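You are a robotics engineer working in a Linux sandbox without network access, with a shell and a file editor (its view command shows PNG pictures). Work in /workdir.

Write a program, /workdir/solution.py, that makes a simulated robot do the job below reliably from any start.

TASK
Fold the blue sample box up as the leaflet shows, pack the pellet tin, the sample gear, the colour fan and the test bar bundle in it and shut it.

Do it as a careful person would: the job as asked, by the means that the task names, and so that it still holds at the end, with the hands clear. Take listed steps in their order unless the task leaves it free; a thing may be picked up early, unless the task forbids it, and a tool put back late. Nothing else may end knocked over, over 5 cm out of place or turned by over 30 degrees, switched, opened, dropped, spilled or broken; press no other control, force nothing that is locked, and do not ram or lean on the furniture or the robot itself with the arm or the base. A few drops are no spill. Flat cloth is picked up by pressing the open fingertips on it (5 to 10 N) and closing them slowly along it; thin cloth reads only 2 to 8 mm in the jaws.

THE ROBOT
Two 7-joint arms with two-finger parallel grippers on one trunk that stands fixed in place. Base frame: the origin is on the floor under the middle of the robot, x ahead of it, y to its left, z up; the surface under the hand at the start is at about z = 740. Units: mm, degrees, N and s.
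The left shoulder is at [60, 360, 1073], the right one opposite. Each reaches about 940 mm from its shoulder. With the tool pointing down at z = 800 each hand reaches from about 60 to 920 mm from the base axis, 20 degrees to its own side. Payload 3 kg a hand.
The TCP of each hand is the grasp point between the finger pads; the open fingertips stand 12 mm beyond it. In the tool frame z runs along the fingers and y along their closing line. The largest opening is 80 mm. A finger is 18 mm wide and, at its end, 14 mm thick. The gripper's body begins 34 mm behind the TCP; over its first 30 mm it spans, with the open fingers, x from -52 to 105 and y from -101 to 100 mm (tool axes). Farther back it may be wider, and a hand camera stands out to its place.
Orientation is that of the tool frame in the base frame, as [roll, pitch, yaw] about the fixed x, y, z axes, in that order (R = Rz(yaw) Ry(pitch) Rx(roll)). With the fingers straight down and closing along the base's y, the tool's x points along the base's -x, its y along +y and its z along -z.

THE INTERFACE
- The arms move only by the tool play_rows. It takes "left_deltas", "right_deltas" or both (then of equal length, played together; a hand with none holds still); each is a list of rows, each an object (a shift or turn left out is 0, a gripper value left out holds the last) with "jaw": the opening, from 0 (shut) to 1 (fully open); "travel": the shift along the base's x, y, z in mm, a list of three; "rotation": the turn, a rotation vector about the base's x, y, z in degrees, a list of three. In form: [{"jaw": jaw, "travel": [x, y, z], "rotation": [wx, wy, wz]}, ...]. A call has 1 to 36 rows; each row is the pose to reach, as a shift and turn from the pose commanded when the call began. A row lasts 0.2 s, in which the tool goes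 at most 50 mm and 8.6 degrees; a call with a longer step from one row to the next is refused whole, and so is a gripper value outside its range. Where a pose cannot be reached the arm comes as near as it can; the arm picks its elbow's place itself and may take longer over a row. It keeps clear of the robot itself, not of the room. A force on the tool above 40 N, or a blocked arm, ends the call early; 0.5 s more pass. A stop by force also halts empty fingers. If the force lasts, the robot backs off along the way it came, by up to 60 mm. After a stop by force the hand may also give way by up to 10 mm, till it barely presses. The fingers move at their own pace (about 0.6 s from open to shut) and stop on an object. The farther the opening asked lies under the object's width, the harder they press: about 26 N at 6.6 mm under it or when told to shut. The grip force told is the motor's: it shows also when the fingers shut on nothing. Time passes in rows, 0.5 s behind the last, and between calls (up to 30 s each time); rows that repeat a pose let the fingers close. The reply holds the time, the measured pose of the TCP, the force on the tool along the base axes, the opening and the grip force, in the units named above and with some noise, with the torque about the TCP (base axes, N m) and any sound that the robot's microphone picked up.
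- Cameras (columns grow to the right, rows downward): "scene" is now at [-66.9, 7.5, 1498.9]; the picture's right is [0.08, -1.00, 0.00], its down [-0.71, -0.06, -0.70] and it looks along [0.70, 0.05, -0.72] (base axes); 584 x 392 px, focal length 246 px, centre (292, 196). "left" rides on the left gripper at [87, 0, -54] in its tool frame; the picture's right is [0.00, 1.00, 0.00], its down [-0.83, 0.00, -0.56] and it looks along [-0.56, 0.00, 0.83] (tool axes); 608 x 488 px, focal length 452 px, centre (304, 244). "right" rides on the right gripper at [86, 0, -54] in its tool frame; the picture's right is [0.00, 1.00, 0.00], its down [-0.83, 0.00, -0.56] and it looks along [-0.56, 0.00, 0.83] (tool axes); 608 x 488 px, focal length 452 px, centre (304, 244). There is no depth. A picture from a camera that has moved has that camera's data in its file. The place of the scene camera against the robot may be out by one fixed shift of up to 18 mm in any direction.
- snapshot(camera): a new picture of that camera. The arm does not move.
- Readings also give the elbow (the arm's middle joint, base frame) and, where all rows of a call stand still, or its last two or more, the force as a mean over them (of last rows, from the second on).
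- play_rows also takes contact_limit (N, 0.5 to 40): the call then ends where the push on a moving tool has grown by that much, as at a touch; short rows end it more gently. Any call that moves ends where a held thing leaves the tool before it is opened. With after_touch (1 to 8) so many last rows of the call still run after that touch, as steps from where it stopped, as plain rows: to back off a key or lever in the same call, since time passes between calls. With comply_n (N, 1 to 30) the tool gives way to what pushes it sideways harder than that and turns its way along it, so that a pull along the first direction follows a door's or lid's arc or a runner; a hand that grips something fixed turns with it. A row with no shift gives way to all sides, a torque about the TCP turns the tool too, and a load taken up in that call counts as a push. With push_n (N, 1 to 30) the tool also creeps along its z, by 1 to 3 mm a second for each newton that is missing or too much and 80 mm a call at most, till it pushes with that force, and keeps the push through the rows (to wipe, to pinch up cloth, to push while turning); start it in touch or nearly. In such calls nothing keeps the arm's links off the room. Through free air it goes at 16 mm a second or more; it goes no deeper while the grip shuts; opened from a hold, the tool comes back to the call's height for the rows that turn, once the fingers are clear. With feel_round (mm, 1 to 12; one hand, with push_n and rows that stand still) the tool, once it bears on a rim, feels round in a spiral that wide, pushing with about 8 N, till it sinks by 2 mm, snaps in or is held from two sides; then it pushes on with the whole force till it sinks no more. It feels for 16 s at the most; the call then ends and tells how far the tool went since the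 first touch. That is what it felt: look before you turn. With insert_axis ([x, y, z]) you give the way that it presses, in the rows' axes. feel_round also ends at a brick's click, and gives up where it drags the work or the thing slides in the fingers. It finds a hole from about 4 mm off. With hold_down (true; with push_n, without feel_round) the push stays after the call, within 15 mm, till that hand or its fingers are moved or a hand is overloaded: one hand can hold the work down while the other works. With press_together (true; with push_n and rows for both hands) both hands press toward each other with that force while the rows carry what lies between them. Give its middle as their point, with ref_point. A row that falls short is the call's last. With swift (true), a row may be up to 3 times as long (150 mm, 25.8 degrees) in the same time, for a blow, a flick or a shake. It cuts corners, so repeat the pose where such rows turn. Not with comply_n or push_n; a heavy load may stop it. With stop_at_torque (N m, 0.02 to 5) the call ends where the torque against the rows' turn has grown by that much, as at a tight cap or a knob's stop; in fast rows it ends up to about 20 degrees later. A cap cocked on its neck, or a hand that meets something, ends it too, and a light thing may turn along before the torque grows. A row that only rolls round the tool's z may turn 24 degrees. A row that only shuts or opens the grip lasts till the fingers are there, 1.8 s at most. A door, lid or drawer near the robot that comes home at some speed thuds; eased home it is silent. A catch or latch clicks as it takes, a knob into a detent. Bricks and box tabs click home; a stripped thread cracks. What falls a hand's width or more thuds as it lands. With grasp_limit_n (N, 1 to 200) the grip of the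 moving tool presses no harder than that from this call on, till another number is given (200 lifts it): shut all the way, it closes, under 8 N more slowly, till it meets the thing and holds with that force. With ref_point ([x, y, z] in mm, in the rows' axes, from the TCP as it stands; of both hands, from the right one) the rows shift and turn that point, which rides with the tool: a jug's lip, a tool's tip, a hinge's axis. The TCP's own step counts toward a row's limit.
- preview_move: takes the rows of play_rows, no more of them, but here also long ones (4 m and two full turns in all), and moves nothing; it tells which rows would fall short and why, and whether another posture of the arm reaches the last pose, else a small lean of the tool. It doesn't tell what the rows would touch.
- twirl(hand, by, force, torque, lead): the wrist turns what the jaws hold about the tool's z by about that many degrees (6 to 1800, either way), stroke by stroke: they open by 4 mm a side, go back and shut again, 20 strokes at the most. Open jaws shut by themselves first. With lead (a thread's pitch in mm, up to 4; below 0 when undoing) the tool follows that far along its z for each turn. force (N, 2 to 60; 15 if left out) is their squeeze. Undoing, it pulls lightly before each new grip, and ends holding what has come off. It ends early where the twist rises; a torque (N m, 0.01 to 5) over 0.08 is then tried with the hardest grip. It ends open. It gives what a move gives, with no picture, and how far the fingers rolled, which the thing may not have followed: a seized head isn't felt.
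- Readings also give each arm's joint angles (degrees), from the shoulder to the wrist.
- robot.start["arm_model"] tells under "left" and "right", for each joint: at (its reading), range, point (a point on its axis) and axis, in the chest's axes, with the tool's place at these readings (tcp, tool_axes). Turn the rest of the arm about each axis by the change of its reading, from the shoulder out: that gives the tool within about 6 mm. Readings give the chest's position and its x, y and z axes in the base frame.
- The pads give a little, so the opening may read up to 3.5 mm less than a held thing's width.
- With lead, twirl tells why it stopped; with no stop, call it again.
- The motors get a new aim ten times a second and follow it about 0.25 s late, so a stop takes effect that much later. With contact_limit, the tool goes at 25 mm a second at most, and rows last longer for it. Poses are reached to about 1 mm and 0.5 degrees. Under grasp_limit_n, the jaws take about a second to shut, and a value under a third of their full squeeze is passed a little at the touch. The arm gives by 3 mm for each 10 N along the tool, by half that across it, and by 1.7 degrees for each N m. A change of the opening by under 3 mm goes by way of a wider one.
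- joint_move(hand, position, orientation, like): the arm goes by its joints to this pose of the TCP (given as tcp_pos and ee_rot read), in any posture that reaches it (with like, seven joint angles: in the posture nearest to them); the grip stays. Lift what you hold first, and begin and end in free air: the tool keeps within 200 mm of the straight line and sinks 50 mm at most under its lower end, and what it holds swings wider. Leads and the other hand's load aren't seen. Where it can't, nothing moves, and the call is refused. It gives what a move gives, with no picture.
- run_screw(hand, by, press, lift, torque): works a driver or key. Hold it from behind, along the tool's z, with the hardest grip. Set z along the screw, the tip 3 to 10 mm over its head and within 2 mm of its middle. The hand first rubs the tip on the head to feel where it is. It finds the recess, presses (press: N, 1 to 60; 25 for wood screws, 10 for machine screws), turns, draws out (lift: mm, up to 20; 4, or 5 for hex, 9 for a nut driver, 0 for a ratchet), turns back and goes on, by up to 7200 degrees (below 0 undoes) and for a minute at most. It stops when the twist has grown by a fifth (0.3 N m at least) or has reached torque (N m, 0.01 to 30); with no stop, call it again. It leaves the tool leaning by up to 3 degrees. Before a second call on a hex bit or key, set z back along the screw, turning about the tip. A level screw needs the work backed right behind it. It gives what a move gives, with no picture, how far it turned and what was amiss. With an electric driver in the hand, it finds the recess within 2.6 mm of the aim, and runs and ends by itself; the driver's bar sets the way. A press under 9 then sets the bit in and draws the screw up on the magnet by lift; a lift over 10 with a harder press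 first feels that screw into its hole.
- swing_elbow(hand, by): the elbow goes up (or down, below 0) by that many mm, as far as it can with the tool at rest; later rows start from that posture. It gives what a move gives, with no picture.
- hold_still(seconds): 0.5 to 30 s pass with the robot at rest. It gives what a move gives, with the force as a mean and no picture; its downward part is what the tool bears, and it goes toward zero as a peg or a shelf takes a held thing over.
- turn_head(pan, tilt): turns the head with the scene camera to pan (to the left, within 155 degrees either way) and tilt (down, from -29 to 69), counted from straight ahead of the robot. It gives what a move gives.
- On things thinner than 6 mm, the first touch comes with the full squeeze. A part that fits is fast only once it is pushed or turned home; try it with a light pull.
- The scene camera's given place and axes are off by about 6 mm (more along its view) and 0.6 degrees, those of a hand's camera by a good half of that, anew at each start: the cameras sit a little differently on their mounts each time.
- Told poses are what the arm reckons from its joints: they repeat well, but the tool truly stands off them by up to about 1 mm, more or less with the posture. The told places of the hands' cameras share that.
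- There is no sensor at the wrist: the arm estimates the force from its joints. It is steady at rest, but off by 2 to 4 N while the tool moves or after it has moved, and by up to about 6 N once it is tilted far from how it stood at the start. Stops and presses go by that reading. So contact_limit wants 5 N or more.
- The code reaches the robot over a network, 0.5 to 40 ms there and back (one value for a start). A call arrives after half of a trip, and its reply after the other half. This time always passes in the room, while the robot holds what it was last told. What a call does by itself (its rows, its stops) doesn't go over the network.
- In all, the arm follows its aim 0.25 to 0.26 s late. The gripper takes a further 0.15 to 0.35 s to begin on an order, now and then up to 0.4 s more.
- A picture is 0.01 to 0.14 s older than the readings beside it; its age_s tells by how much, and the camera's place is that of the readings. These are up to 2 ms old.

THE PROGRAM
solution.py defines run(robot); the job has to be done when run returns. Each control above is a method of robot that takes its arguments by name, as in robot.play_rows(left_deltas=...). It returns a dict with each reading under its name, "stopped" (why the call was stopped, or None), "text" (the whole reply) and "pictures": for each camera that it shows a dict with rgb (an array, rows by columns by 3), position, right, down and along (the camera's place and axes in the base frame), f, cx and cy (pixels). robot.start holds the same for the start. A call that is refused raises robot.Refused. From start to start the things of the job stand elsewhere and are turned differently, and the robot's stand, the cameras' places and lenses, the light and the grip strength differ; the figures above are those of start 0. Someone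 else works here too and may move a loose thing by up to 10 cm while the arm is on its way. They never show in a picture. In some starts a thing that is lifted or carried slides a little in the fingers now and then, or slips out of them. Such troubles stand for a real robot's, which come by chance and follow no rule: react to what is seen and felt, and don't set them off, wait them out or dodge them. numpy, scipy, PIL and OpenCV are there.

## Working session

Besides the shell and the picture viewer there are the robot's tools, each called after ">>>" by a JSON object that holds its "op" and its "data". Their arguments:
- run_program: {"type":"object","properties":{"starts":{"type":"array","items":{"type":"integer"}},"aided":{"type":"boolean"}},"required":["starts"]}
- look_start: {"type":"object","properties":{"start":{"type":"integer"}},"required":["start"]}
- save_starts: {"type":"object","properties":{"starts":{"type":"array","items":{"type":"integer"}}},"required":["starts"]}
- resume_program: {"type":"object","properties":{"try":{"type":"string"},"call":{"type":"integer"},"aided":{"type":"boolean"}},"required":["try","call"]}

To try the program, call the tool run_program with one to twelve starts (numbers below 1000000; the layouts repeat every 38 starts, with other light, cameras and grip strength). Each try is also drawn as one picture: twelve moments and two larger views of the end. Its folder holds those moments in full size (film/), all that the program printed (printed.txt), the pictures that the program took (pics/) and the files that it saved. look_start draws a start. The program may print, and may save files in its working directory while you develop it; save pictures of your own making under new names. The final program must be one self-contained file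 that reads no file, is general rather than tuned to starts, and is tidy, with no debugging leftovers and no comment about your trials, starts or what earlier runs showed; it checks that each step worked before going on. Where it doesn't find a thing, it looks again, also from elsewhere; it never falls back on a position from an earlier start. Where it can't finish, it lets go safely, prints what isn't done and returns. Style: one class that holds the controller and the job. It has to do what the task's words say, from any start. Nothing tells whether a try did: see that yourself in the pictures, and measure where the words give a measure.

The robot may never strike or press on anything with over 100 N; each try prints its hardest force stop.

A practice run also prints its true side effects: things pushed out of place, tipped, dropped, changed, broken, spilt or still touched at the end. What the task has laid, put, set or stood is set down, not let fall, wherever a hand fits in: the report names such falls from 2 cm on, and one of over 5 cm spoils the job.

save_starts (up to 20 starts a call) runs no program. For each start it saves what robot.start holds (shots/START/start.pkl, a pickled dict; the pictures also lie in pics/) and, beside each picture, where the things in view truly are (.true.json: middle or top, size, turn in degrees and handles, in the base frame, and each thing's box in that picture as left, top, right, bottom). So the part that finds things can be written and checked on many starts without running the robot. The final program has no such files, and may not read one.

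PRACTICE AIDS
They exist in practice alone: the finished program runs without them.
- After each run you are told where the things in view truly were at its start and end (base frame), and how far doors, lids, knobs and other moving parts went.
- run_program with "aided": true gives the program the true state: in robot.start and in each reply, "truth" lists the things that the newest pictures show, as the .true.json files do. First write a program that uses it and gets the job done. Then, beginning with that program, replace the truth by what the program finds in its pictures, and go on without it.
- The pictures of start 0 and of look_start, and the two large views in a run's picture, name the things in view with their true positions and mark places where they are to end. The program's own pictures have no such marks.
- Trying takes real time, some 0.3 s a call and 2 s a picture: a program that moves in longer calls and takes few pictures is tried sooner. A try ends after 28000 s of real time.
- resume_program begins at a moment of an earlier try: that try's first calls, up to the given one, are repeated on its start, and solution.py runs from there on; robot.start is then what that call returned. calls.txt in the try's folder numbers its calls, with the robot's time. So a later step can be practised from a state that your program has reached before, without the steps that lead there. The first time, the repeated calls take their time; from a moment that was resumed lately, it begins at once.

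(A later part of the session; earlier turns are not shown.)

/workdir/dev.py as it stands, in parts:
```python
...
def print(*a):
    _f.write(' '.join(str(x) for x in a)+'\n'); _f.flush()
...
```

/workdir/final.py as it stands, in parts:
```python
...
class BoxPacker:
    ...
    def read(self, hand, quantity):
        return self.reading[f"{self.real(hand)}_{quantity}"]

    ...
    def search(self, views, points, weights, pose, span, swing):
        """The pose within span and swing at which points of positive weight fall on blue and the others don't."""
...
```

>>> {"op": "run_program", "data": {"starts": [127,162,135], "aided": true}}

```text
start 127: the program ran to its end; ended at 900 s after 401 calls; force stops 0; side effects: none; picture: runs/090_start127/film.png
truly, at the start (base frame, mm): blue sample box middle [609.0, 19.0, 741.0], turned 31.0 degrees; pellet tin middle [525.0, -381.0, 749.0], turned -41.0 degrees; blue sample box inside top [608.0, 20.0, 743.0], turned 31.0 degrees; sample gear middle [740.0, -362.0, 748.0], turned 49.0 degrees; colour fan middle [589.0, 464.0, 748.0], turned -166.0 degrees; test bar bundle middle [612.0, 362.0, 748.0], turned -153.0 degrees; blue sample box right lid wing middle [587.0, 265.0, 741.0], turned to 0.0 degrees (shut 90.0, open 0.0); blue sample box lid middle [497.0, 207.0, 741.0], turned to 0.0 degrees (shut 90.0, open 0.0); blue sample box lid flap middle [444.0, 295.0, 741.0], turned to 0.0 degrees (shut 90.0, open 0.0); blue sample box left front ear middle [565.0, -138.0, 741.0], turned to -0.0 degrees (shut 90.0, open 0.0); blue sample box right back ear middle [652.0, 175.0, 741.0], turned to 0.0 degrees (shut 90.0, open 0.0); blue sample box back wall middle [551.0, 115.0, 741.0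], turned to -0.0 degrees (shut 90.0, open 0.0); blue sample box left lid wing middle [403.0, 156.0, 741.0], turned to 0.0 degrees (shut 90.0, open 0.0); blue sample box inner wall middle [695.0, -127.0, 741.0], turned to 0.0 degrees (shut 90.0, open 0.0); blue sample box wall top middle [681.0, -103.0, 741.0], turned to -0.0 degrees (shut 90.0, open 0.0); blue sample box front wall middle [666.0, -78.0, 741.0], turned to -0.0 degrees (shut 90.0, open 0.0)
truly, at the end (base frame, mm): 
truly, parts that move: blue sample box right lid wing turns from 90 (shut) to 0 (open) degrees: 0 at the start, 0 to 161.7 on the way, 96.2 at the end; blue sample box lid turns from 90 (shut) to 0 (open) degrees: 0 at the start, -2.6 to 94.6 on the way, 94.6 at the end; blue sample box lid flap turns from 90 (shut) to 0 (open) degrees: 0 at the start, -0.2 to 103.4 on the way, 85.2 at the end; blue sample box left front ear turns from 90 (shut) to 0 (open) degrees: -0 at the start, -52.3 to 156.4 on the way, 89.6 at the end; blue sample box right back ear turns from 90 (shut) to 0 (open) degrees: 0 at the start, -54.2 to 157.2 on the way, 89.8 at the end; blue sample box back wall turns from 90 (shut) to 0 (open) degrees: -0 at the start, -0.5 to 90.6 on the way, 87.7 at the end; blue sample box left lid wing turns from 90 (shut) to 0 (open) degrees: 0 at the start, -0.2 to 160.4 on the way, 95.2 at the end; blue sample box inner wall turns from 90 (shut) to 0 (open) degrees: 0 at the start, -1.5 to 107.8 on the way, 91.1 at the end

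start 162: the program ran to its end; ended at 932 s after 422 calls; force stops 1, the hardest at 40 N; side effects: none; picture: runs/090_start162/film.png
truly, at the start (base frame, mm): blue sample box middle [583.0, 98.0, 741.0], turned -14.0 degrees; pellet tin middle [485.0, -325.0, 749.0], turned 6.0 degrees; blue sample box inside top [583.0, 100.0, 743.0], turned -14.0 degrees; sample gear middle [624.0, -180.0, 748.0], turned -3.0 degrees; colour fan middle [647.0, 529.0, 748.0], turned 80.0 degrees; test bar bundle middle [457.0, 423.0, 748.0], turned 100.0 degrees; blue sample box left lid wing middle [534.0, 340.0, 741.0], turned to 0.0 degrees (shut 90.0, open 0.0); blue sample box lid middle [637.0, 311.0, 741.0], turned to 0.0 degrees (shut 90.0, open 0.0); blue sample box lid flap middle [662.0, 410.0, 741.0], turned to 0.0 degrees (shut 90.0, open 0.0); blue sample box left back ear middle [497.0, 236.0, 741.0], turned to 0.0 degrees (shut 90.0, open 0.0); blue sample box back wall middle [610.0, 207.0, 741.0], turned to -0.0 degrees (shut 90.0, open 0.0); blue sample box right lid wing middle [741.0, 288.0, 741.0], turned to 0.0 degrees (shut 90.0, open 0.0); blue sample box left front ear middle [442.0, 18.0, 741.0], turned to -0.0 degrees (shut 90.0, open 0.0); blue sample box inner wall middle [541.0, -66.0, 741.0], turned to -0.0 degrees (shut 90.0, open 0.0); blue sample box right back ear middle [724.0, 178.0, 741.0], turned to 0.0 degrees (shut 90.0, open 0.0); blue sample box wall top middle [548.0, -38.0, 741.0], turned to -0.0 degrees (shut 90.0, open 0.0)
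truly, at the end (base frame, mm): 
truly, parts that move: blue sample box left lid wing turns from 90 (shut) to 0 (open) degrees: 0 at the start, -0.1 to 162 on the way, 96.3 at the end; blue sample box lid turns from 90 (shut) to 0 (open) degrees: 0 at the start, -2.5 to 94.6 on the way, 94.6 at the end; blue sample box lid flap turns from 90 (shut) to 0 (open) degrees: 0 at the start, -0.7 to 103.4 on the way, 85.1 at the end; blue sample box left back ear turns from 90 (shut) to 0 (open) degrees: 0 at the start, -58.9 to 155.5 on the way, 89.5 at the end; blue sample box back wall turns from 90 (shut) to 0 (open) degrees: -0 at the start, -1 to 90.5 on the way, 87.7 at the end; blue sample box right lid wing turns from 90 (shut) to 0 (open) degrees: 0 at the start, 0 to 162.2 on the way, 96.5 at the end; blue sample box left front ear turns from 90 (shut) to 0 (open) degrees: -0 at the start, -52.6 to 158.9 on the way, 89.6 at the end; blue sample box inner wall turns from 90 (shut) to 0 (open) degrees: -0 at the start, -1.5 to 110.5 on the way, 91.1 at the end

start 135: the program ran to its end; ended at 1016 s after 470 calls; force stops 2, the hardest at 47 N; side effects: none; picture: runs/090_start135/film.png
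truly, at the start (base frame, mm): blue sample box middle [562.0, -94.0, 741.0], turned 28.0 degrees; pellet tin middle [476.0, -402.0, 749.0], turned -136.0 degrees; blue sample box inside top [561.0, -93.0, 743.0], turned 28.0 degrees; sample gear middle [480.0, -319.0, 748.0], turned 135.0 degrees; colour fan middle [503.0, 292.0, 748.0], turned -116.0 degrees; test bar bundle middle [513.0, 375.0, 748.0], turned -163.0 degrees; blue sample box left front ear middle [510.0, -248.0, 741.0], turned to -0.0 degrees (shut 90.0, open 0.0); blue sample box front wall middle [614.0, -194.0, 741.0], turned to -0.0 degrees (shut 90.0, open 0.0); blue sample box wall top middle [627.0, -220.0, 741.0], turned to -0.0 degrees (shut 90.0, open 0.0); blue sample box left side middle [458.0, -149.0, 741.0], turned to 0.0 degrees (shut 90.0, open 0.0); blue sample box inner wall middle [640.0, -245.0, 741.0], turned to 0.0 degrees (shut 90.0, open 0.0); blue sample box right lid wing middle [553.0, 152.0, 741.0], turned to 0.0 degrees (shut 90.0, open 0.0); blue sample box lid middle [460.0, 100.0, 741.0], turned to 0.0 degrees (shut 90.0, open 0.0); blue sample box right front ear middle [717.0, -140.0, 741.0], turned to -0.0 degrees (shut 90.0, open 0.0); blue sample box left back ear middle [406.0, -50.0, 741.0], turned to 0.0 degrees (shut 90.0, open 0.0); blue sample box back wall middle [510.0, 5.0, 741.0], turned to -0.0 degrees (shut 90.0, open 0.0)
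truly, at the end (base frame, mm): blue sample box middle [514.0, -2.0, 741.0], turned 3.0 degrees; blue sample box inside top [514.0, -1.0, 743.0], turned 3.0 degrees
truly, parts that move: blue sample box left front ear turns from 90 (shut) to 0 (open) degrees: -0 at the start, -52 to 155.8 on the way, 89.6 at the end; blue sample box front wall turns from 90 (shut) to 0 (open) degrees: -0 at the start, -0 to 90.5 on the way, 89.5 at the end; blue sample box wall top turns from 90 (shut) to 0 (open) degrees: -0 at the start, -0.1 to 100.3 on the way, 92.8 at the end; blue sample box left side turns from 90 (shut) to 0 (open) degrees: 0 at the start, 0 to 154.3 on the way, 89.7 at the end; blue sample box inner wall turns from 90 (shut) to 0 (open) degrees: 0 at the start, 0 to 109.9 on the way, 86.4 at the end; blue sample box right lid wing turns from 90 (shut) to 0 (open) degrees: 0 at the start, -0.1 to 162.2 on the way, 96 at the end; blue sample box lid turns from 90 (shut) to 0 (open) degrees: 0 at the start, -2.6 to 94.5 on the way, 94.5 at the end; blue sample box right front ear turns from 90 (shut) to 0 (open) degrees: -0 at the start, -55.5 to 155.1 on the way, 89.6 at the end
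```

```bash
cd /workdir && for s in 127 162 135; do echo == $s; grep -B7 -A5 -E "^  > .*stopped" runs/090_start$s/log.txt | grep -v ^Interr | cut -c1-150; done
```

```text
== 127
== 162
    129 295s l[-64.3,121.5,78.2]F[2,-0,-1]g0 box -0.9,-3.4,-0.4 NBE=92
    130 296s r[0.1,-172.2,5.1]F[-1,-2,1]g80 box -1.0,-3.4,-0.4
    131 301s l[0.2,290.5,230.2]F[-1,-2,0]g80 r[-0.1,-150.3,230.1]F[-1,-2,0]g80 box -1.1,-3.3,-0.4
LOOK 134 301s far back ear near back ear 511.8,18.4,4.2 box -1.0,-3.4,-0.4 q0.81 NS=89/85 FS=90/85 NFE=92/94 FFE=96/94 NBE=89/92 FBE=95/92
    135 307s l[-19.8,46.1,15.2]F[0,-1,-0]g0 r[49.5,-216.1,7.0]F[0,-0,-0]g0 box -1.1,-3.4,-0.4
    136 309s l[-20.1,46.0,8.1]F[2,-3,12]g0 box -1.1,-3.4,-0.4
    137 310s l[-20.2,46.0,7.2]F[-0,-2,22]g0 box -1.1,-3.4,-0.4
  > 138 stopped in row 7 (right hand): the force on the tool passed its limit at 40 N (the readings are from after the stop); the commanded pose is no
    138 312s r[50.2,-216.7,0.2]F[-0,-1,0]g0 box -0.6,-3.4,-0.5
    139 317s l[-0.0,290.1,228.3]F[1,1,0]g80 r[0.6,-150.0,229.9]F[3,-2,-1]g80 box -0.8,-3.4,-0.4
LOOK 142 317s front wall 511.8,18.5,4.2 box -0.9,-3.5,-0.4 q0.82 NS=89/85 FS=90/85 NFE=92/94 FFE=96/94 NBE=89/92 FBE=95/92
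    143 323s l[-19.8,46.2,15.2]F[-1,-1,0]g0 r[49.9,-216.4,6.9]F[-0,-2,-0]g0 box -0.7,-3.6,-0.5
--
LOOK 178 395s front wall 513.2,21.4,5.1 box -1.5,-3.4,-0.5 q0.84 NS=88/85 FS=90/85 NFE=92/94 FFE=96/94 NBE=89/92 FBE=95/92 FW=47/46 WT=40/45 IW=0/3
    179 401s l[-20.0,46.1,15.2]F[-1,-2,-1]g0 r[49.3,-205.8,52.0]F[0,-1,0]g0 box -1.5,-3.5,-0.4
    180 403s l[-20.0,45.9,8.3]F[0,-3,9]g0 box -1.5,-3.5,-0.4
    181 404s l[-20.0,45.8,7.2]F[-1,-3,18]g0 box -1.5,-3.5,-0.4
    182 405s r[50.1,-186.8,36.6]F[-0,-2,-1]g0 box -1.5,-3.5,-0.4
    183 410s r[50.4,-92.7,46.9]F[1,-2,2]g54 box -1.5,-3.5,-0.4 NFE=96 FFE=97 FW=91 WT=65 IW=5
  !!handgap 5
  > 184 stopped in row 29 (right hand): the held thing left the tool; the commanded pose is now the measured one
    185 419s r[50.6,-80.2,14.2]F[1,-3,4]g27 box -1.4,-3.1,-0.4 NS=91 FS=91 NFE=90 FFE=90 WT=96 IW=61
    186 419s l[-19.6,46.8,10.1]F[-0,-2,0]g0 box -1.4,-3.1,-0.4
    187 421s r[50.3,-87.3,15.9]F[-1,-1,1]g17 box -1.8,-6.5,-0.4 FW=89 WT=81 IW=87
    188 423s r[51.2,-86.0,15.9]F[-6,-4,18]g17 box -1.5,-5.3,-0.1 FW=90 WT=76 IW=92
    189 424s r[50.5,-81.9,12.8]F[0,-2,1]g22 box -1.1,-2.1,-0.3 FW=89 WT=84 IW=82
== 135
LOOK 166 365s front wall 511.7,7.4,5.3 box -0.5,-0.2,0.0 q0.84 NS=88/86 FS=90/85 NFE=89/92 FFE=90/91 NBE=89/93 FBE=92/94 FW=24/22 WT=70/52
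    167 372s l[-20.1,45.6,15.2]F[-2,1,1]g0 r[50.1,-201.7,51.6]F[1,1,0]g0 box -0.6,-0.1,0.1
    168 374s l[-20.3,46.4,7.9]F[-3,-1,11]g0 box -0.6,-0.1,0.1
    169 375s l[-19.9,46.2,6.8]F[-3,-0,20]g0 box -0.6,-0.1,0.1
    170 376s r[49.5,-180.6,37.1]F[1,1,0]g0 box -0.6,-0.1,0.1
    171 381s r[49.3,-86.7,47.5]F[0,0,3]g39 box -0.6,0.5,0.0 FW=78 WT=85 IW=7
  !!handgap 2
  > 172 stopped in row 29 (right hand): the held thing left the tool; the commanded pose is now the measured one
    173 388s r[51.2,-73.8,15.2]F[0,1,4]g26 box -0.1,0.6,-0.1 NS=91 FS=91 FW=90 WT=98 IW=58
  !!handgap 5
  > 174 stopped in row 1 (right hand): the held thing left the tool; the commanded pose is now the measured one
    175 390s l[-19.7,46.9,10.7]F[-1,2,0]g0 box -0.2,0.5,-0.1
    176 391s r[50.2,-82.7,16.6]F[1,-1,2]g16 box -0.8,-3.4,-0.4 NFE=90 FW=89 WT=78 IW=91
    177 393s r[50.9,-81.9,16.9]F[-7,-5,21]g14 box -0.2,-2.6,-0.3 FW=90 WT=72 IW=100
    178 394s r[50.1,-78.9,13.7]F[-0,-0,0]g20 box -0.5,-1.1,-0.5 FW=89 WT=80 IW=87
    179 396s r[49.8,-82.7,14.0]F[0,2,-4]g10 box -0.8,-1.3,-0.5 WT=70 IW=110
--
    396 862s r[1.1,-106.9,86.2]F[1,0,-1]g80 box -0.4,1.5,-0.3
    397 865s r[0.7,-80.3,65.4]F[1,-1,1]g80 box -0.3,1.5,-0.3 BW=88 LID=73 FL=95
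    398 866s l[0.8,53.1,57.8]F[-0,4,6]g80 r[0.6,-82.3,57.2]F[0,-3,0]g80 box -0.2,2.2,-0.3 BW=90 LID=75
    399 867s l[1.0,53.6,60.0]F[-5,9,19]g79 box -0.2,1.4,-0.3
    400 869s r[-0.2,-125.4,74.9]F[1,1,0]g80 box 0.0,1.2,-0.2
    401 869s l[3.4,50.8,62.3]F[-2,8,28]g80 box 2.0,-1.9,0.0
    402 870s l[3.2,50.8,63.7]F[-7,13,35]g79 box 2.0,-1.9,0.0
  > 403 stopped in row 1 (left hand): the force on the tool passed its limit at 46 N (the readings are from after the stop); the commanded pose is now
    403 871s l[4.0,50.3,64.2]F[-2,-0,1]g80 box -0.2,-4.6,-0.1 WT=92 IW=88 FL=61
    404 877s l[0.9,290.0,229.2]F[0,0,2]g80 r[-0.2,-149.4,230.2]F[1,0,-2]g80 box -0.4,-4.7,-0.2 LID=38
   joint_move left [39.8, -13.7, -31.7, 146.4, -10.5, 44.9, -70.3] [-6.6, -12.2, 15.1, 146.7, 4.3, 44.0, -81.4]
   joint_move right [9.3, -0.2, 16.0, 133.0, 0.4, 47.2, -68.3] [9.3, -0.3, 16.0, 133.0, 0.4, 47.2, -68.3]
--
    425 916s r[0.2,-107.5,86.3]F[1,1,-2]g80 box -0.6,2.7,-0.2
    426 919s r[0.2,-80.1,65.8]F[-0,-2,-1]g80 box -0.6,2.7,-0.2 FL=96
    427 920s l[0.7,53.4,57.6]F[-1,4,6]g80 r[0.2,-81.3,58.5]F[0,-1,-0]g80 box 0.0,2.5,-0.3 LID=75
    428 921s l[1.3,53.3,60.1]F[-5,12,18]g80 box 0.3,1.7,-0.2
    429 922s r[0.0,-124.4,75.0]F[0,0,-1]g80 box 1.2,-0.4,-0.2
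    430 923s l[3.1,50.2,62.1]F[-4,8,26]g80 box 2.0,-2.4,-0.2
    431 924s l[3.5,50.2,63.7]F[-7,12,33]g80 box 2.1,-2.4,-0.2
  > 432 stopped in row 1 (left hand): the force on the tool passed its limit at 47 N (the readings are from after the stop); the commanded pose is now
    432 925s l[5.2,46.8,65.3]F[-1,1,1]g80 box 3.9,-5.7,-0.2 FL=61
    433 931s l[-0.0,291.0,229.5]F[1,1,0]g80 r[-0.1,-149.6,229.9]F[0,0,-1]g80 box 4.0,-5.7,-0.3 BW=49 LID=42
   joint_move left [47.9, -14.6, -39.3, 145.9, -13.0, 45.7, -68.3] [-8.7, -12.1, 17.7, 146.3, 4.9, 44.5, -81.7]
LOOK 440 933s lid 514.6,-2.3,3.0 box 0.1,-0.7,-0.0 q0.28 NS=92/90 FS=95/90 NFE=89/90 FFE=90/90 NBE=89/93 FBE=92/94 FW=87/90 WT=82/93 IW=97/86 BW=49/49
```

```bash
cd /workdir && grep LOOK runs/090_start135/log.txt | tail -14 | cut -c1-250; sed -n '/^    179 /,/^LOOK/p' runs/090_start135/log.txt | cut -c1-150;  sed -n '/^    383 /,$p' runs/090_start135/log.txt | grep -v LOOK| cut -c1-150; cat sh.py
```

```text
LOOK 188 411s front wall 511.6,7.6,4.8 box -0.1,-0.5,-0.0 q0.92 NS=94/91 FS=95/90 NFE=89/90 FFE=90/90 NBE=89/92 FBE=92/93 FW=88/89 WT=82/90 IW=97/89
LOOK 204 447s back wall 510.9,7.1,4.9 box 0.8,-1.1,-0.2 q0.72 NS=94/90 FS=94/90 NFE=89/90 FFE=90/90 NBE=89/92 FBE=92/93 FW=87/89 WT=82/90 IW=97/89 BW=31/-0
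LOOK 216 482s back wall 511.8,6.7,4.9 box -0.3,0.2,-0.1 q0.93 NS=92/89 FS=95/90 NFE=89/90 FFE=90/90 NBE=89/92 FBE=92/93 FW=89/89 WT=82/90 IW=97/89
LOOK 236 528s near wing 512.0,7.1,4.8 box -0.0,-0.1,-0.1 q0.90 NS=92/89 FS=95/90 NFE=89/90 FFE=90/90 NBE=89/92 FBE=92/93 FW=88/89 WT=82/90 IW=97/89 NW=101/97
LOOK 256 575s far wing 511.8,8.8,5.5 box -0.1,-0.7,-0.0 q0.86 NS=92/89 FS=95/90 NFE=89/90 FFE=90/90 NBE=89/92 FBE=92/93 FW=88/89 WT=82/90 IW=97/89 NW=101/97 FWi=101/96
LOOK 278 619s flap 511.8,9.3,5.5 box -0.1,-0.3,-0.0 q0.85 NS=92/89 FS=95/90 NFE=89/90 FFE=90/90 NBE=89/92 FBE=92/93 FW=89/89 WT=82/90 IW=97/89 FL=64/60 NW=101/97 FWi=101/96
LOOK 296 662s back wall 513.5,7.3,3.7 box 0.5,-0.3,-0.0 q0.76 NS=92/89 FS=95/90 NFE=89/90 FFE=90/90 NBE=89/92 FBE=92/93 FW=87/89 WT=82/90 IW=97/89 BW=39/39 FL=58/58 NW=103/97 FWi=103/96
LOOK 316 698s 511.2,6.9,3.6 box 0.1,0.0,0.0 q0.72 NS=93/89 FS=95/90 NFE=89/90 FFE=90/90 NBE=89/92 FBE=92/93 FW=87/89 WT=82/90 IW=97/89 BW=39/39 FL=59/58 NW=102/97 FWi=100/96
LOOK 338 736s 509.6,6.7,3.3 box 0.2,-0.7,0.0 q0.72 NS=92/89 FS=95/90 NFE=89/90 FFE=90/90 NBE=89/92 FBE=92/93 FW=88/89 WT=82/90 IW=97/89 BW=39/39 FL=58/58 NW=103/97 FWi=103/96
LOOK 362 787s 509.8,6.6,3.3 box -0.1,-0.6,0.0 q0.78 NS=92/89 FS=95/90 NFE=89/90 FFE=90/90 NBE=89/92 FBE=92/93 FW=88/89 WT=82/90 IW=97/89 BW=39/39 FL=60/58 NW=102/97 FWi=101/96
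LOOK 384 832s 510.0,6.7,3.3 box -0.2,-0.7,-0.0 q0.73 NS=92/89 FS=95/90 NFE=89/90 FFE=90/90 NBE=89/92 FBE=92/93 FW=87/89 WT=82/90 IW=97/89 BW=39/39 FL=60/58 NW=102/97 FWi=103/96
LOOK 412 880s lid 510.4,2.4,3.2 box -0.6,-0.4,-0.1 q0.34 NS=91/89 FS=96/90 NFE=89/90 FFE=90/90 NBE=89/93 FBE=92/94 FW=89/89 WT=82/92 IW=97/88 BW=43/43 LID=38/38 FL=62/60 NW=99/97 FWi=104/96
LOOK 440 933s lid 514.6,-2.3,3.0 box 0.1,-0.7,-0.0 q0.28 NS=92/90 FS=95/90 NFE=89/90 FFE=90/90 NBE=89/93 FBE=92/94 FW=87/90 WT=82/93 IW=97/86 BW=49/49 LID=42/42 FL=60/60 NW=100/97 FWi=102/96
LOOK 469 1011s lid 514.9,-1.4,2.6 box -0.6,-0.7,0.2 q0.92 NS=92/90 FS=95/90 NFE=89/90 FFE=90/90 NBE=89/90 FBE=92/91 FW=89/90 WT=82/93 IW=97/86 BW=88/88 LID=92/94 FL=85/85 NW=100/96 FWi=110/96
    179 396s r[49.8,-82.7,14.0]F[0,2,-4]g10 box -0.8,-1.3,-0.5 WT=70 IW=110
    180 398s r[50.8,-82.0,11.4]F[1,1,5]g9 box -0.1,0.6,-0.3 WT=77 IW=104
    181 399s r[50.3,-81.2,13.3]F[0,1,0]g13 box -0.7,0.6,-0.2 IW=101
  > 182 heard: click, click
    182 402s r[52.3,-80.1,7.9]F[-5,-1,23]g14 box -0.1,0.6,-0.4 WT=90 IW=89
    183 404s r[50.1,-82.0,17.7]F[-0,-0,-0]g24 box -0.3,-0.1,-0.5
    184 405s r[49.9,-82.3,79.5]F[-0,-0,-0]g24 box -0.3,-0.1,-0.5
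    185 411s l[0.2,290.2,229.3]F[-2,-0,0]g80 r[0.0,-150.0,229.6]F[-1,0,-1]g80 box -0.2,-0.2,-0.6
LOOK 188 411s front wall 511.6,7.6,4.8 box -0.1,-0.5,-0.0 q0.92 NS=94/91 FS=95/90 NFE=89/90 FFE=90/90 NBE=89/92 FBE=92/93 FW=88/89 WT=82/90 IW=97/89
# offline access to shots: s,V,x=ld('061_start12',15); show([...])
import pickle,sys,glob,importlib,final,numpy as np,cv2
from final import *
np.set_printoptions(precision=1,suppress=True,linewidth=200)
def ld(run,n):
    x=pickle.load(open(f'/workdir/runs/{run}/shot{n:03d}.pkl' if isinstance(n,int) else n,'rb'))
    s=BoxPacker.__new__(BoxPacker); s.__dict__.update(pickle.loads(x['state']))
    return s,[s.develop(c,p) for c,p in x['pics'].items()],x
def show(ims,cols=3,w=456,out='pics/m.png'):
    ims=[cv2.resize(np.uint8(np.clip(i,0,255)),(w,int(w*.8)),interpolation=cv2.INTER_AREA) for i in ims]
    ims+=[ims[0]*0]*(-len(ims)%cols)
    cv2.imwrite('/workdir/'+out,np.vstack([np.hstack(ims[i:i+cols]) for i in range(0,len(ims),cols)])[...,::-1])
if __name__=='__main__':
    I=[]
    for a in sys.argv[1:]:
        if 'start' in a: run=a
        else: I+=[p['rgb'] for p in ld(run,int(a))[2]['pics'].values()]
    show(I)
```

```bash
cd /workdir && tail -28 runs/090_start162/log.txt | cut -c1-200
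```

```text
    394 858s r[0.0,-85.8,60.9]F[1,0,-1]g80 box -1.3,-4.7,-0.4
    395 860s r[0.2,-84.9,58.3]F[1,1,22]g79 box -1.2,-4.7,-0.3
    396 860s r[0.2,-84.6,58.4]F[-1,-1,13]g79 box -1.2,-4.7,-0.3
    397 863s l[-0.3,360.8,107.3]F[0,-1,-2]g0 box -1.2,-4.7,-0.4
    398 868s l[0.2,74.3,159.9]F[-0,-1,-1]g0 box -1.1,-4.7,-0.4 LID=7
    399 873s l[-0.1,87.0,102.4]F[-0,-0,1]g80 box -0.9,-4.6,-0.5 BW=90 LID=16
    400 875s l[0.3,68.0,72.7]F[0,0,3]g80 box -0.8,-4.6,-0.6 LID=36
    401 876s r[0.4,-84.4,59.1]F[0,-2,0]g80 box -0.8,-4.6,-0.6
    402 877s r[0.2,-156.9,41.8]F[1,-0,-1]g80 box -1.6,-7.6,-0.2 LID=35
    403 879s l[0.7,54.8,58.8]F[0,0,-1]g80 box -1.7,-13.6,-0.1 LID=66
    404 883s r[0.5,-92.3,40.8]F[-0,-7,-1]g80 box -1.3,4.4,0.1 WT=88 IW=91 LID=71
    405 886s r[-0.1,-107.2,85.6]F[0,-3,-1]g80 box -1.5,3.3,0.2
    406 889s r[0.2,-80.1,65.8]F[1,-6,1]g80 box -1.5,3.4,0.2 LID=72 FL=98
    407 890s l[0.5,53.4,55.4]F[-1,3,-0]g80 r[-0.4,-81.9,57.1]F[-0,-3,1]g80 box -1.9,3.4,0.4 LID=78
    408 891s l[0.6,53.0,52.2]F[-0,5,1]g80 box -1.5,3.3,0.2 BW=89 LID=84 FL=93
    409 892s r[0.6,-124.6,74.3]F[1,-2,-2]g80 box -1.4,2.2,0.1
    410 893s l[0.2,51.3,49.0]F[-1,2,1]g80 box -1.9,1.3,0.3 LID=90 FL=89
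    411 894s l[0.3,50.8,47.0]F[-1,1,1]g80 box -1.9,1.3,0.3 NBE=90 FBE=90 LID=92 FL=88
    412 894s l[0.2,50.3,46.2]F[-1,2,4]g80 box -1.8,1.3,0.4 FL=86
    held -1,2,4 1,-2,-2 NFE=90 FFE=90 NBE=91 FBE=90 FW=89 WT=88 IW=91 BW=89 LID=94 FL=86
    414 913s l[-0.1,65.0,94.1]F[-1,0,-1]g80 box -1.4,0.4,0.2 LID=95
    held -0,0,-1 0,-1,-1 NFE=90 FFE=90 NBE=90 FBE=90 FW=89 WT=88 IW=91 BW=88 LID=95 FL=85
    416 924s l[-0.3,289.7,229.7]F[1,-1,-0]g80 r[0.3,-150.0,229.5]F[1,-1,-0]g80 box -1.5,0.4,0.3
   joint_move left [43.3, -13.8, -37.7, 145.2, -11.3, 46.4, -72.2] [-9.9, -11.4, 15.8, 145.4, 4.3, 45.9, -83.9]
   joint_move right [-19.8, 3.1, 46.8, 130.2, -2.7, 47.6, -64.6] [-8.4, 2.6, 35.3, 130.1, -1.7, 47.6, -65.4]
LOOK 421 927s lid 515.9,30.4,4.4  q0.89 NS=93/90 FS=95/90 NFE=92/90 FFE=96/90 NBE=89/90 FBE=95/90 FW=89/89 WT=82/88 IW=97/91 BW=88/88 LID=91/95 FL=85/85 NW=100/96 FWi=110/96
The box is folded, packed and shut.
    422 932s l[-99.8,338.0,477.9]F[1,1,-2]g80 r[-155.7,-380.0,478.2]F[1,-0,-1]g80 
```

```bash
cd /workdir && sed -n '/^LOOK 384 /,$p' runs/090_start135/log.txt | grep -v -E "LOOK|joint_m|^Inter"| cut -c1-130; python sh.py 090_start135 384 412 440; python - <<'E'
import glob,re
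for f in sorted(glob.glob('/workdir/runs/08[458]*/log.txt')+glob.glob('/workdir/runs/090*/log.txt')):
    L=open(f).read().split('\n')
    idx=[i for i,l in enumerate(L) if re.search(r'l\[.{3,6},5\d\.\d,[56]\d\.\d\].* r\[.{3,6},-[78]\d',l)]
    for i in idx: print(f.split('/')[-2], ' | '.join(re.sub(r'^\s+\d+ \d+s ','',l) for l in L[i:i+2])[:200])
E
```

```text
    385 834s r[-0.5,-85.1,61.2]F[-1,1,-1]g80 box -0.1,-0.6,-0.0
    386 836s r[-0.2,-86.1,53.8]F[0,2,8]g80 box -0.1,-0.6,-0.0
    387 837s r[-0.1,-86.0,53.6]F[-0,0,18]g80 box -0.1,-0.6,-0.0
    388 839s l[-0.0,359.1,112.8]F[-0,1,0]g0 box -0.1,-0.6,-0.0
    389 845s l[0.0,74.1,159.6]F[-0,1,-1]g0 box -0.1,-0.6,-0.1 LID=8
    390 849s l[0.1,86.9,102.1]F[-1,-0,2]g80 box -0.0,-0.6,-0.1 BW=91 LID=18
    391 851s l[-0.3,69.0,71.9]F[0,1,1]g80 box -0.1,-0.6,-0.1 LID=39
    392 852s r[-0.1,-86.8,53.1]F[-0,0,3]g80 box -0.0,-0.6,-0.0
    393 854s r[-0.4,-157.4,41.0]F[1,1,1]g80 box -0.0,-2.7,0.1 LID=37
    394 856s l[0.5,55.6,59.7]F[-1,0,0]g80 box -0.4,-9.6,0.1 LID=66
    395 859s r[0.7,-91.7,41.3]F[1,-1,-0]g80 box -0.4,2.3,-0.2 FW=90 LID=70
    396 862s r[1.1,-106.9,86.2]F[1,0,-1]g80 box -0.4,1.5,-0.3
    397 865s r[0.7,-80.3,65.4]F[1,-1,1]g80 box -0.3,1.5,-0.3 BW=88 LID=73 FL=95
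    398 866s l[0.8,53.1,57.8]F[-0,4,6]g80 r[0.6,-82.3,57.2]F[0,-3,0]g80 box -0.2,2.2,-0.3 BW=90 LID=75
    399 867s l[1.0,53.6,60.0]F[-5,9,19]g79 box -0.2,1.4,-0.3
    400 869s r[-0.2,-125.4,74.9]F[1,1,0]g80 box 0.0,1.2,-0.2
    401 869s l[3.4,50.8,62.3]F[-2,8,28]g80 box 2.0,-1.9,0.0
    402 870s l[3.2,50.8,63.7]F[-7,13,35]g79 box 2.0,-1.9,0.0
  > 403 stopped in row 1 (left hand): the force on the tool passed its limit at 46 N (the readings are from after the stop); the c
    403 871s l[4.0,50.3,64.2]F[-2,-0,1]g80 box -0.2,-4.6,-0.1 WT=92 IW=88 FL=61
    404 877s l[0.9,290.0,229.2]F[0,0,2]g80 r[-0.2,-149.4,230.2]F[1,0,-2]g80 box -0.4,-4.7,-0.2 LID=38
    413 886s r[-0.2,-84.8,60.4]F[1,1,-0]g80 box -0.6,-0.4,-0.1 BW=43
    414 888s r[-0.4,-86.9,53.5]F[1,1,8]g80 box -0.6,-0.4,-0.1
    415 889s r[-0.4,-86.7,53.3]F[-2,-0,20]g80 box -0.6,-0.4,-0.1
    416 891s l[-0.6,249.3,241.1]F[-0,-1,0]g0 box -0.6,-0.4,-0.1
    417 895s l[-0.5,73.2,159.9]F[-0,2,1]g0 box -0.5,-0.4,-0.0 BW=59 LID=51
    418 900s l[-0.5,86.1,101.7]F[-1,-1,0]g80 box -0.5,-0.5,0.0 BW=66 LID=53
    419 904s l[-0.7,72.0,62.7]F[-0,0,-0]g80 box -0.5,-0.5,-0.0 BW=82 LID=56
    420 905s l[0.2,68.0,72.2]F[1,2,-2]g80 box -0.5,-0.5,-0.0 LID=52
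    421 906s r[-0.2,-87.0,53.1]F[0,-1,2]g80 box -0.5,-0.5,-0.0
    422 908s r[-0.3,-157.8,41.5]F[-1,1,0]g80 box -0.4,-2.4,0.1
    423 910s l[0.1,54.5,59.0]F[0,1,1]g80 box -0.4,-2.5,0.1 BW=89 LID=72
    424 913s r[0.4,-91.1,41.0]F[1,-3,-1]g80 box -0.6,3.5,-0.2 BW=91
    425 916s r[0.2,-107.5,86.3]F[1,1,-2]g80 box -0.6,2.7,-0.2
    426 919s r[0.2,-80.1,65.8]F[-0,-2,-1]g80 box -0.6,2.7,-0.2 FL=96
    427 920s l[0.7,53.4,57.6]F[-1,4,6]g80 r[0.2,-81.3,58.5]F[0,-1,-0]g80 box 0.0,2.5,-0.3 LID=75
    428 921s l[1.3,53.3,60.1]F[-5,12,18]g80 box 0.3,1.7,-0.2
    429 922s r[0.0,-124.4,75.0]F[0,0,-1]g80 box 1.2,-0.4,-0.2
    430 923s l[3.1,50.2,62.1]F[-4,8,26]g80 box 2.0,-2.4,-0.2
    431 924s l[3.5,50.2,63.7]F[-7,12,33]g80 box 2.1,-2.4,-0.2
  > 432 stopped in row 1 (left hand): the force on the tool passed its limit at 47 N (the readings are from after the stop); the c
    432 925s l[5.2,46.8,65.3]F[-1,1,1]g80 box 3.9,-5.7,-0.2 FL=61
    433 931s l[-0.0,291.0,229.5]F[1,1,0]g80 r[-0.1,-149.6,229.9]F[0,0,-1]g80 box 4.0,-5.7,-0.3 BW=49 LID=42
    441 939s r[-0.0,-84.8,60.5]F[2,1,-2]g80 box 0.1,-0.7,-0.0
    442 941s r[-0.3,-85.3,54.6]F[1,1,9]g80 box 0.1,-0.7,-0.0
    443 942s r[-0.3,-85.3,54.5]F[1,-0,17]g80 box 0.1,-0.7,-0.0
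    444 944s l[-0.8,207.9,262.7]F[-1,2,-0]g0 box 0.1,-0.7,-0.0
    445 947s l[-0.5,73.5,159.4]F[-0,1,1]g0 box 0.1,-0.7,0.0 BW=59 LID=52
    446 952s l[-0.5,86.1,101.7]F[-1,-1,-0]g80 box 0.0,-0.6,0.1 BW=66
    447 956s l[-0.2,72.1,63.1]F[0,1,-1]g80 box 0.1,-0.6,-0.0 BW=82 LID=56
    448 957s l[-0.2,67.7,71.6]F[-1,2,-2]g80 box 0.2,-0.6,-0.0 LID=53
    449 958s r[-0.2,-86.3,54.1]F[-0,-1,0]g80 box 0.2,-0.6,-0.0
    450 960s r[-0.2,-157.7,41.2]F[1,2,2]g80 box 0.0,-2.7,-0.0 BW=80
    451 962s l[0.2,54.9,59.0]F[-1,1,0]g80 box -0.0,-2.8,0.0 BW=88 LID=71
    452 965s r[0.2,-90.6,42.0]F[1,0,-1]g80 box -0.3,3.3,-0.3 BW=91
    453 969s r[-0.1,-106.8,86.5]F[0,0,-1]g80 box -0.3,2.5,-0.2
    454 972s r[0.7,-79.6,66.2]F[1,-1,1]g80 box -0.3,2.5,-0.3 FL=96
    455 973s l[0.2,52.6,55.3]F[-1,3,1]g80 r[0.4,-80.7,57.7]F[-1,2,0]g80 box -0.1,2.2,-0.2 LID=78
    456 974s l[0.1,51.7,52.2]F[-1,2,3]g80 box 0.1,1.4,-0.3 LID=83 FL=94
    457 975s r[0.0,-124.3,75.5]F[0,2,-1]g80 box -0.0,1.4,-0.1 BW=88
    458 976s l[0.0,51.3,48.0]F[-1,1,0]g80 box 0.1,1.2,-0.3 LID=89 FL=91
    459 977s l[0.1,50.1,46.6]F[-1,1,1]g80 box -0.2,0.2,-0.2 LID=92 FL=87
    460 977s l[0.0,50.2,45.7]F[-1,1,3]g80 box -0.3,0.3,-0.1 NBE=91 FBE=91 LID=94 FL=85
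    held -1,2,4 -0,1,-0 NBE=91 FBE=91 FW=90 WT=93 IW=86 BW=88 LID=94 FL=85 NW=96 FWi=96
    462 996s l[-0.4,64.1,94.0]F[-0,0,-0]g80 box -0.3,0.3,-0.1
    held -0,1,-0 0,1,-1 NBE=90 FBE=91 FW=90 WT=93 IW=86 BW=88 LID=94 FL=85 NW=96 FWi=96
    464 1007s l[-0.3,289.7,230.0]F[0,1,0]g80 r[0.8,-149.6,229.9]F[1,1,-1]g80 box -0.2,0.2,-0.1
The box is folded, packed and shut.
    470 1016s l[-108.3,366.7,477.9]F[-1,0,-0]g80 r[-141.1,-352.1,478.3]F[1,1,-0]g80 box -0.9,-0.6,0.4
084_start100 l[0.1,53.1,55.0]F[-2,3,1]g80 r[-0.4,-82.3,58.0]F[-3,-4,-3]g80 box -1.1,1.9,0.2 LID=79 FL=97 | l[0.0,52.6,52.2]F[0,4,3]g80 box -1.0,1.8,0.3 BW=89 LID=85 FL=93
084_start101 l[0.6,53.7,55.3]F[-1,6,4]g80 r[0.3,-81.6,57.5]F[-2,1,2]g80 box 0.2,3.0,0.1 LID=78 | l[0.6,53.1,52.2]F[0,6,6]g80 box 0.2,2.2,0.1 BW=89 LID=84 FL=94
084_start102 l[-0.0,53.5,55.4]F[-1,3,1]g80 r[0.5,-82.2,57.8]F[-1,-2,4]g80 box -1.7,1.6,0.2 LID=78 FL=96 | l[0.0,52.9,52.5]F[0,3,1]g80 box -1.7,1.4,0.1 BW=89 LID=84 FL=94
084_start103 l[0.2,53.2,55.6]F[0,3,5]g80 r[-0.7,-81.3,57.7]F[1,-3,1]g80 box 0.1,2.2,0.0 LID=77 | l[0.5,52.4,52.6]F[1,1,3]g80 box 0.1,1.3,0.0 BW=89 LID=84 FL=94
084_start104 l[0.2,53.2,55.4]F[-1,5,4]g80 r[1.1,-81.7,57.5]F[-1,-3,-2]g80 box -0.6,1.6,-0.2 LID=78 FL=98 | l[0.7,53.0,52.6]F[-1,4,4]g80 box -0.5,1.6,-0.2 BW=88 LID=85 FL=92
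084_start133 l[-0.1,52.6,55.4]F[0,3,0]g80 r[0.1,-81.6,57.9]F[-3,-4,4]g80 box -0.8,2.3,-0.0 LID=77 | l[0.6,52.2,52.1]F[0,4,2]g80 box -0.7,2.3,-0.1 LID=84 FL=94
084_start96 l[0.2,53.0,54.9]F[0,4,5]g80 r[0.1,-81.7,57.9]F[2,-2,-1]g80 box 0.3,1.8,0.2 LID=80 FL=95 | l[-0.2,52.5,52.3]F[0,5,3]g80 box 0.1,1.7,0.1 BW=88 LID=85 FL=92
084_start97 l[0.3,53.0,55.3]F[-2,5,3]g80 r[-0.2,-81.4,57.8]F[-0,-4,0]g80 box -0.9,1.8,0.2 LID=78 FL=98 | l[0.6,52.6,52.6]F[-1,5,3]g80 box -0.8,1.8,0.1 BW=88 LID=84 FL=93
084_start98 l[0.5,53.2,55.0]F[0,3,2]g80 r[-0.1,-81.5,57.2]F[-1,-2,2]g80 box 1.0,2.4,0.0 LID=78 FL=96 | l[0.7,52.4,52.4]F[-1,2,3]g80 box 1.0,1.4,0.1 BW=88 LID=85 FL=92
084_start99 l[0.4,52.9,55.7]F[-1,3,3]g80 r[-0.0,-81.9,58.5]F[1,0,2]g80 box -1.0,2.0,0.2 LID=78 FL=96 | l[0.1,52.4,52.4]F[0,3,2]g80 box -1.5,1.0,0.2 BW=88 LID=86 FL=92
085_start105 l[-0.1,53.1,55.0]F[-0,1,3]g80 r[-0.1,-81.6,57.4]F[0,0,1]g80 box -1.2,1.9,-0.2 LID=79 FL=96 | l[0.2,52.3,52.5]F[-1,3,3]g80 box -1.1,1.9,-0.1 LID=84 FL=94
085_start106 l[0.3,53.1,55.2]F[0,1,4]g80 r[0.2,-82.1,57.4]F[2,-0,-2]g80 box 0.0,2.0,0.2 LID=78 FL=96 | l[0.7,52.5,52.7]F[-0,3,5]g80 box 0.1,1.8,0.1 BW=89 LID=84 FL=93
085_start107 l[-0.2,53.5,55.6]F[-0,4,2]g80 r[0.0,-81.5,58.1]F[1,-2,1]g80 box -0.8,2.6,0.0 LID=78 FL=96 | l[-0.5,52.7,52.9]F[1,5,3]g80 box -0.7,2.6,-0.2 BW=89 LID=83 FL=94
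085_start108 l[0.3,52.6,55.9]F[-1,3,2]g80 r[0.3,-81.8,57.6]F[3,-3,-1]g80 box -1.3,2.2,0.0 LID=77 | l[-0.2,52.5,52.6]F[-0,2,3]g80 box -1.7,2.1,0.3 BW=89 LID=84 FL=94
085_start109 l[0.0,54.1,55.2]F[-2,2,1]g80 r[0.8,-81.0,57.4]F[1,1,0]g80 box -0.9,2.8,-0.2 LID=79 FL=96 | l[0.1,53.0,52.7]F[-0,3,2]g80 box -0.9,2.6,-0.2 LID=84 FL=93
085_start110 l[0.6,53.0,55.4]F[-0,5,3]g80 r[0.0,-81.7,57.7]F[-4,-2,0]g80 box -1.0,2.3,-0.1 LID=78 | l[0.5,52.1,52.5]F[1,6,3]g80 box -1.3,2.1,-0.2 BW=89 LID=84 FL=94
085_start111 l[0.4,53.2,54.9]F[2,5,3]g80 r[0.3,-81.7,58.0]F[1,-3,1]g80 box -2.8,1.8,-0.4 LID=79 FL=96 | l[0.9,52.4,52.1]F[1,5,4]g80 box -2.5,1.6,-0.2 BW=88 LID=84 FL=93
085_start112 l[0.4,53.3,55.2]F[3,3,1]g80 r[-0.2,-81.6,57.9]F[-1,-1,3]g80 box 0.2,2.0,0.2 LID=79 | l[0.4,52.5,52.2]F[1,6,2]g80 box 0.4,1.2,0.3 BW=88 LID=85 FL=93
085_start114 l[0.5,53.6,55.2]F[2,4,2]g80 r[-0.2,-81.6,57.4]F[-0,-1,4]g80 box -1.3,1.6,0.1 LID=79 FL=97 | l[0.1,52.9,52.3]F[2,6,2]g80 box -1.3,1.5,0.1 LID=85 FL=92
085_start115 l[0.5,53.7,55.2]F[-0,3,1]g80 r[0.4,-81.6,57.5]F[-2,-5,-1]g80 box -0.6,2.0,0.1 LID=80 FL=95 | l[0.1,52.8,52.4]F[-1,4,2]g80 box -0.6,1.9,0.1 LID=85 FL=93
085_start116 l[0.4,52.4,55.8]F[-0,4,3]g80 r[0.4,-82.0,57.8]F[0,-2,-1]g80 box -0.4,0.8,0.0 LID=78 FL=95 | l[0.6,51.7,52.9]F[-0,5,6]g80 box -0.4,0.7,0.0 LID=84 FL=93
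085_start117 l[0.7,52.9,55.7]F[-1,3,1]g80 r[0.4,-82.2,58.5]F[0,-2,0]g80 box -2.7,2.0,0.2 LID=78 FL=96 | l[0.5,52.5,53.2]F[1,3,3]g80 box -2.5,1.9,0.2 BW=89 LID=83 FL=94
088_start118 l[0.2,53.6,55.2]F[-0,4,2]g80 r[0.4,-81.7,57.9]F[-2,0,-2]g80 box -0.8,2.3,0.1 LID=78 FL=96 | l[0.2,52.9,52.2]F[1,5,4]g80 box -0.8,1.5,0.1 BW=88 LID=85 FL=93
088_start119 l[0.2,52.2,56.0]F[-0,3,2]g80 r[-0.2,-81.2,57.5]F[-1,-3,0]g80 box -1.0,1.4,0.2 LID=78 FL=98 | l[0.6,51.7,53.3]F[-1,2,3]g80 box -0.9,1.3,0.3 BW=88 LID=84 FL=93
088_start120 l[0.3,53.6,54.7]F[1,5,5]g80 r[0.3,-81.8,58.3]F[-1,-6,1]g80 box -1.8,1.8,0.2 LID=79 FL=95 | l[0.8,52.7,52.0]F[2,8,4]g80 box -1.4,1.0,0.1 BW=88 LID=85 FL=92
088_start121 l[0.5,53.2,55.1]F[-1,4,6]g80 r[0.2,-81.2,57.8]F[-2,-1,-1]g80 box -1.6,2.2,-0.1 LID=78 FL=98 | l[0.0,52.9,52.3]F[-2,3,6]g80 box -2.1,2.2,0.2 BW=88 LID=85 FL=93
088_start122 l[0.3,53.4,55.3]F[-0,3,3]g80 r[0.3,-81.5,57.9]F[1,-1,-1]g80 box -1.5,3.2,-0.2 LID=78 FL=96 | l[0.5,52.2,52.4]F[0,4,4]g80 box -1.4,2.2,-0.1 BW=88 LID=84 FL=93
088_start123 l[0.3,53.3,55.3]F[-1,3,2]g80 r[-0.9,-81.5,57.9]F[-1,-1,0]g80 box 0.5,2.1,-0.6 LID=79 | l[0.9,52.4,53.1]F[-2,2,3]g80 box 0.9,1.9,-0.2 BW=88 LID=84 FL=93
088_start124 l[0.3,53.4,55.3]F[2,5,3]g80 r[0.2,-81.8,57.3]F[-3,1,-1]g80 box -1.3,1.9,0.2 LID=78 | l[0.3,52.4,52.2]F[1,4,5]g80 box -1.3,1.8,0.2 BW=89 LID=84 FL=94
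088_start125 l[0.3,52.7,54.5]F[-2,5,2]g80 r[0.4,-81.1,57.5]F[-1,-3,2]g80 box -2.0,1.2,0.0 BW=89 LID=80 FL=99 | l[0.8,52.2,51.6]F[-3,5,4]g80 box -1.8,1.2,-0.2 LID=86 FL=92
088_start126 l[0.2,53.4,55.3]F[-2,2,1]g80 r[0.5,-81.4,58.0]F[1,-2,-0]g80 box 0.7,2.4,-0.1 LID=79 | l[-0.1,52.2,52.1]F[-1,4,2]g80 box 0.3,2.4,0.2 BW=88 LID=85 FL=93
088_start130 l[-0.1,53.0,55.5]F[-3,1,3]g80 r[-0.5,-82.4,57.6]F[-1,1,3]g80 box -0.0,2.2,0.3 LID=78 | l[0.0,52.1,52.3]F[-2,2,2]g80 box -0.0,1.3,0.3 BW=89 LID=84 FL=93
088_start134 l[0.4,52.9,55.4]F[-2,3,3]g80 r[0.3,-81.7,58.2]F[-0,-4,0]g80 box -2.3,1.9,0.3 LID=78 | l[0.6,53.0,52.2]F[-0,6,3]g80 box -2.0,1.9,0.2 BW=88 LID=85 FL=93
088_start138 l[0.8,53.9,55.0]F[-1,3,3]g80 r[-0.5,-81.2,58.1]F[-0,-3,2]g80 box -1.5,2.4,0.2 LID=79 FL=96 | l[0.7,53.4,52.0]F[1,3,3]g80 box -1.5,1.5,0.2 BW=88 LID=85 FL=93
090_start127 l[0.2,53.5,55.0]F[-0,2,2]g80 r[0.5,-81.7,57.6]F[2,-4,1]g80 box -0.5,2.3,0.2 LID=79 FL=95 | l[0.2,52.2,52.9]F[1,5,4]g80 box -0.2,2.1,-0.2 BW=88 LID=84 FL=93
090_start135 l[0.8,53.1,57.8]F[-0,4,6]g80 r[0.6,-82.3,57.2]F[0,-3,0]g80 box -0.2,2.2,-0.3 BW=90 LID=75 | l[1.0,53.6,60.0]F[-5,9,19]g79 box -0.2,1.4,-0.3
090_start135 l[0.7,53.4,57.6]F[-1,4,6]g80 r[0.2,-81.3,58.5]F[0,-1,-0]g80 box 0.0,2.5,-0.3 LID=75 | l[1.3,53.3,60.1]F[-5,12,18]g80 box 0.3,1.7,-0.2
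090_start135 l[0.2,52.6,55.3]F[-1,3,1]g80 r[0.4,-80.7,57.7]F[-1,2,0]g80 box -0.1,2.2,-0.2 LID=78 | l[0.1,51.7,52.2]F[-1,2,3]g80 box 0.1,1.4,-0.3 LID=83 FL=94
090_start162 l[0.5,53.4,55.4]F[-1,3,-0]g80 r[-0.4,-81.9,57.1]F[-0,-3,1]g80 box -1.9,3.4,0.4 LID=78 | l[0.6,53.0,52.2]F[-0,5,1]g80 box -1.5,3.3,0.2 BW=89 LID=84 FL=93
```

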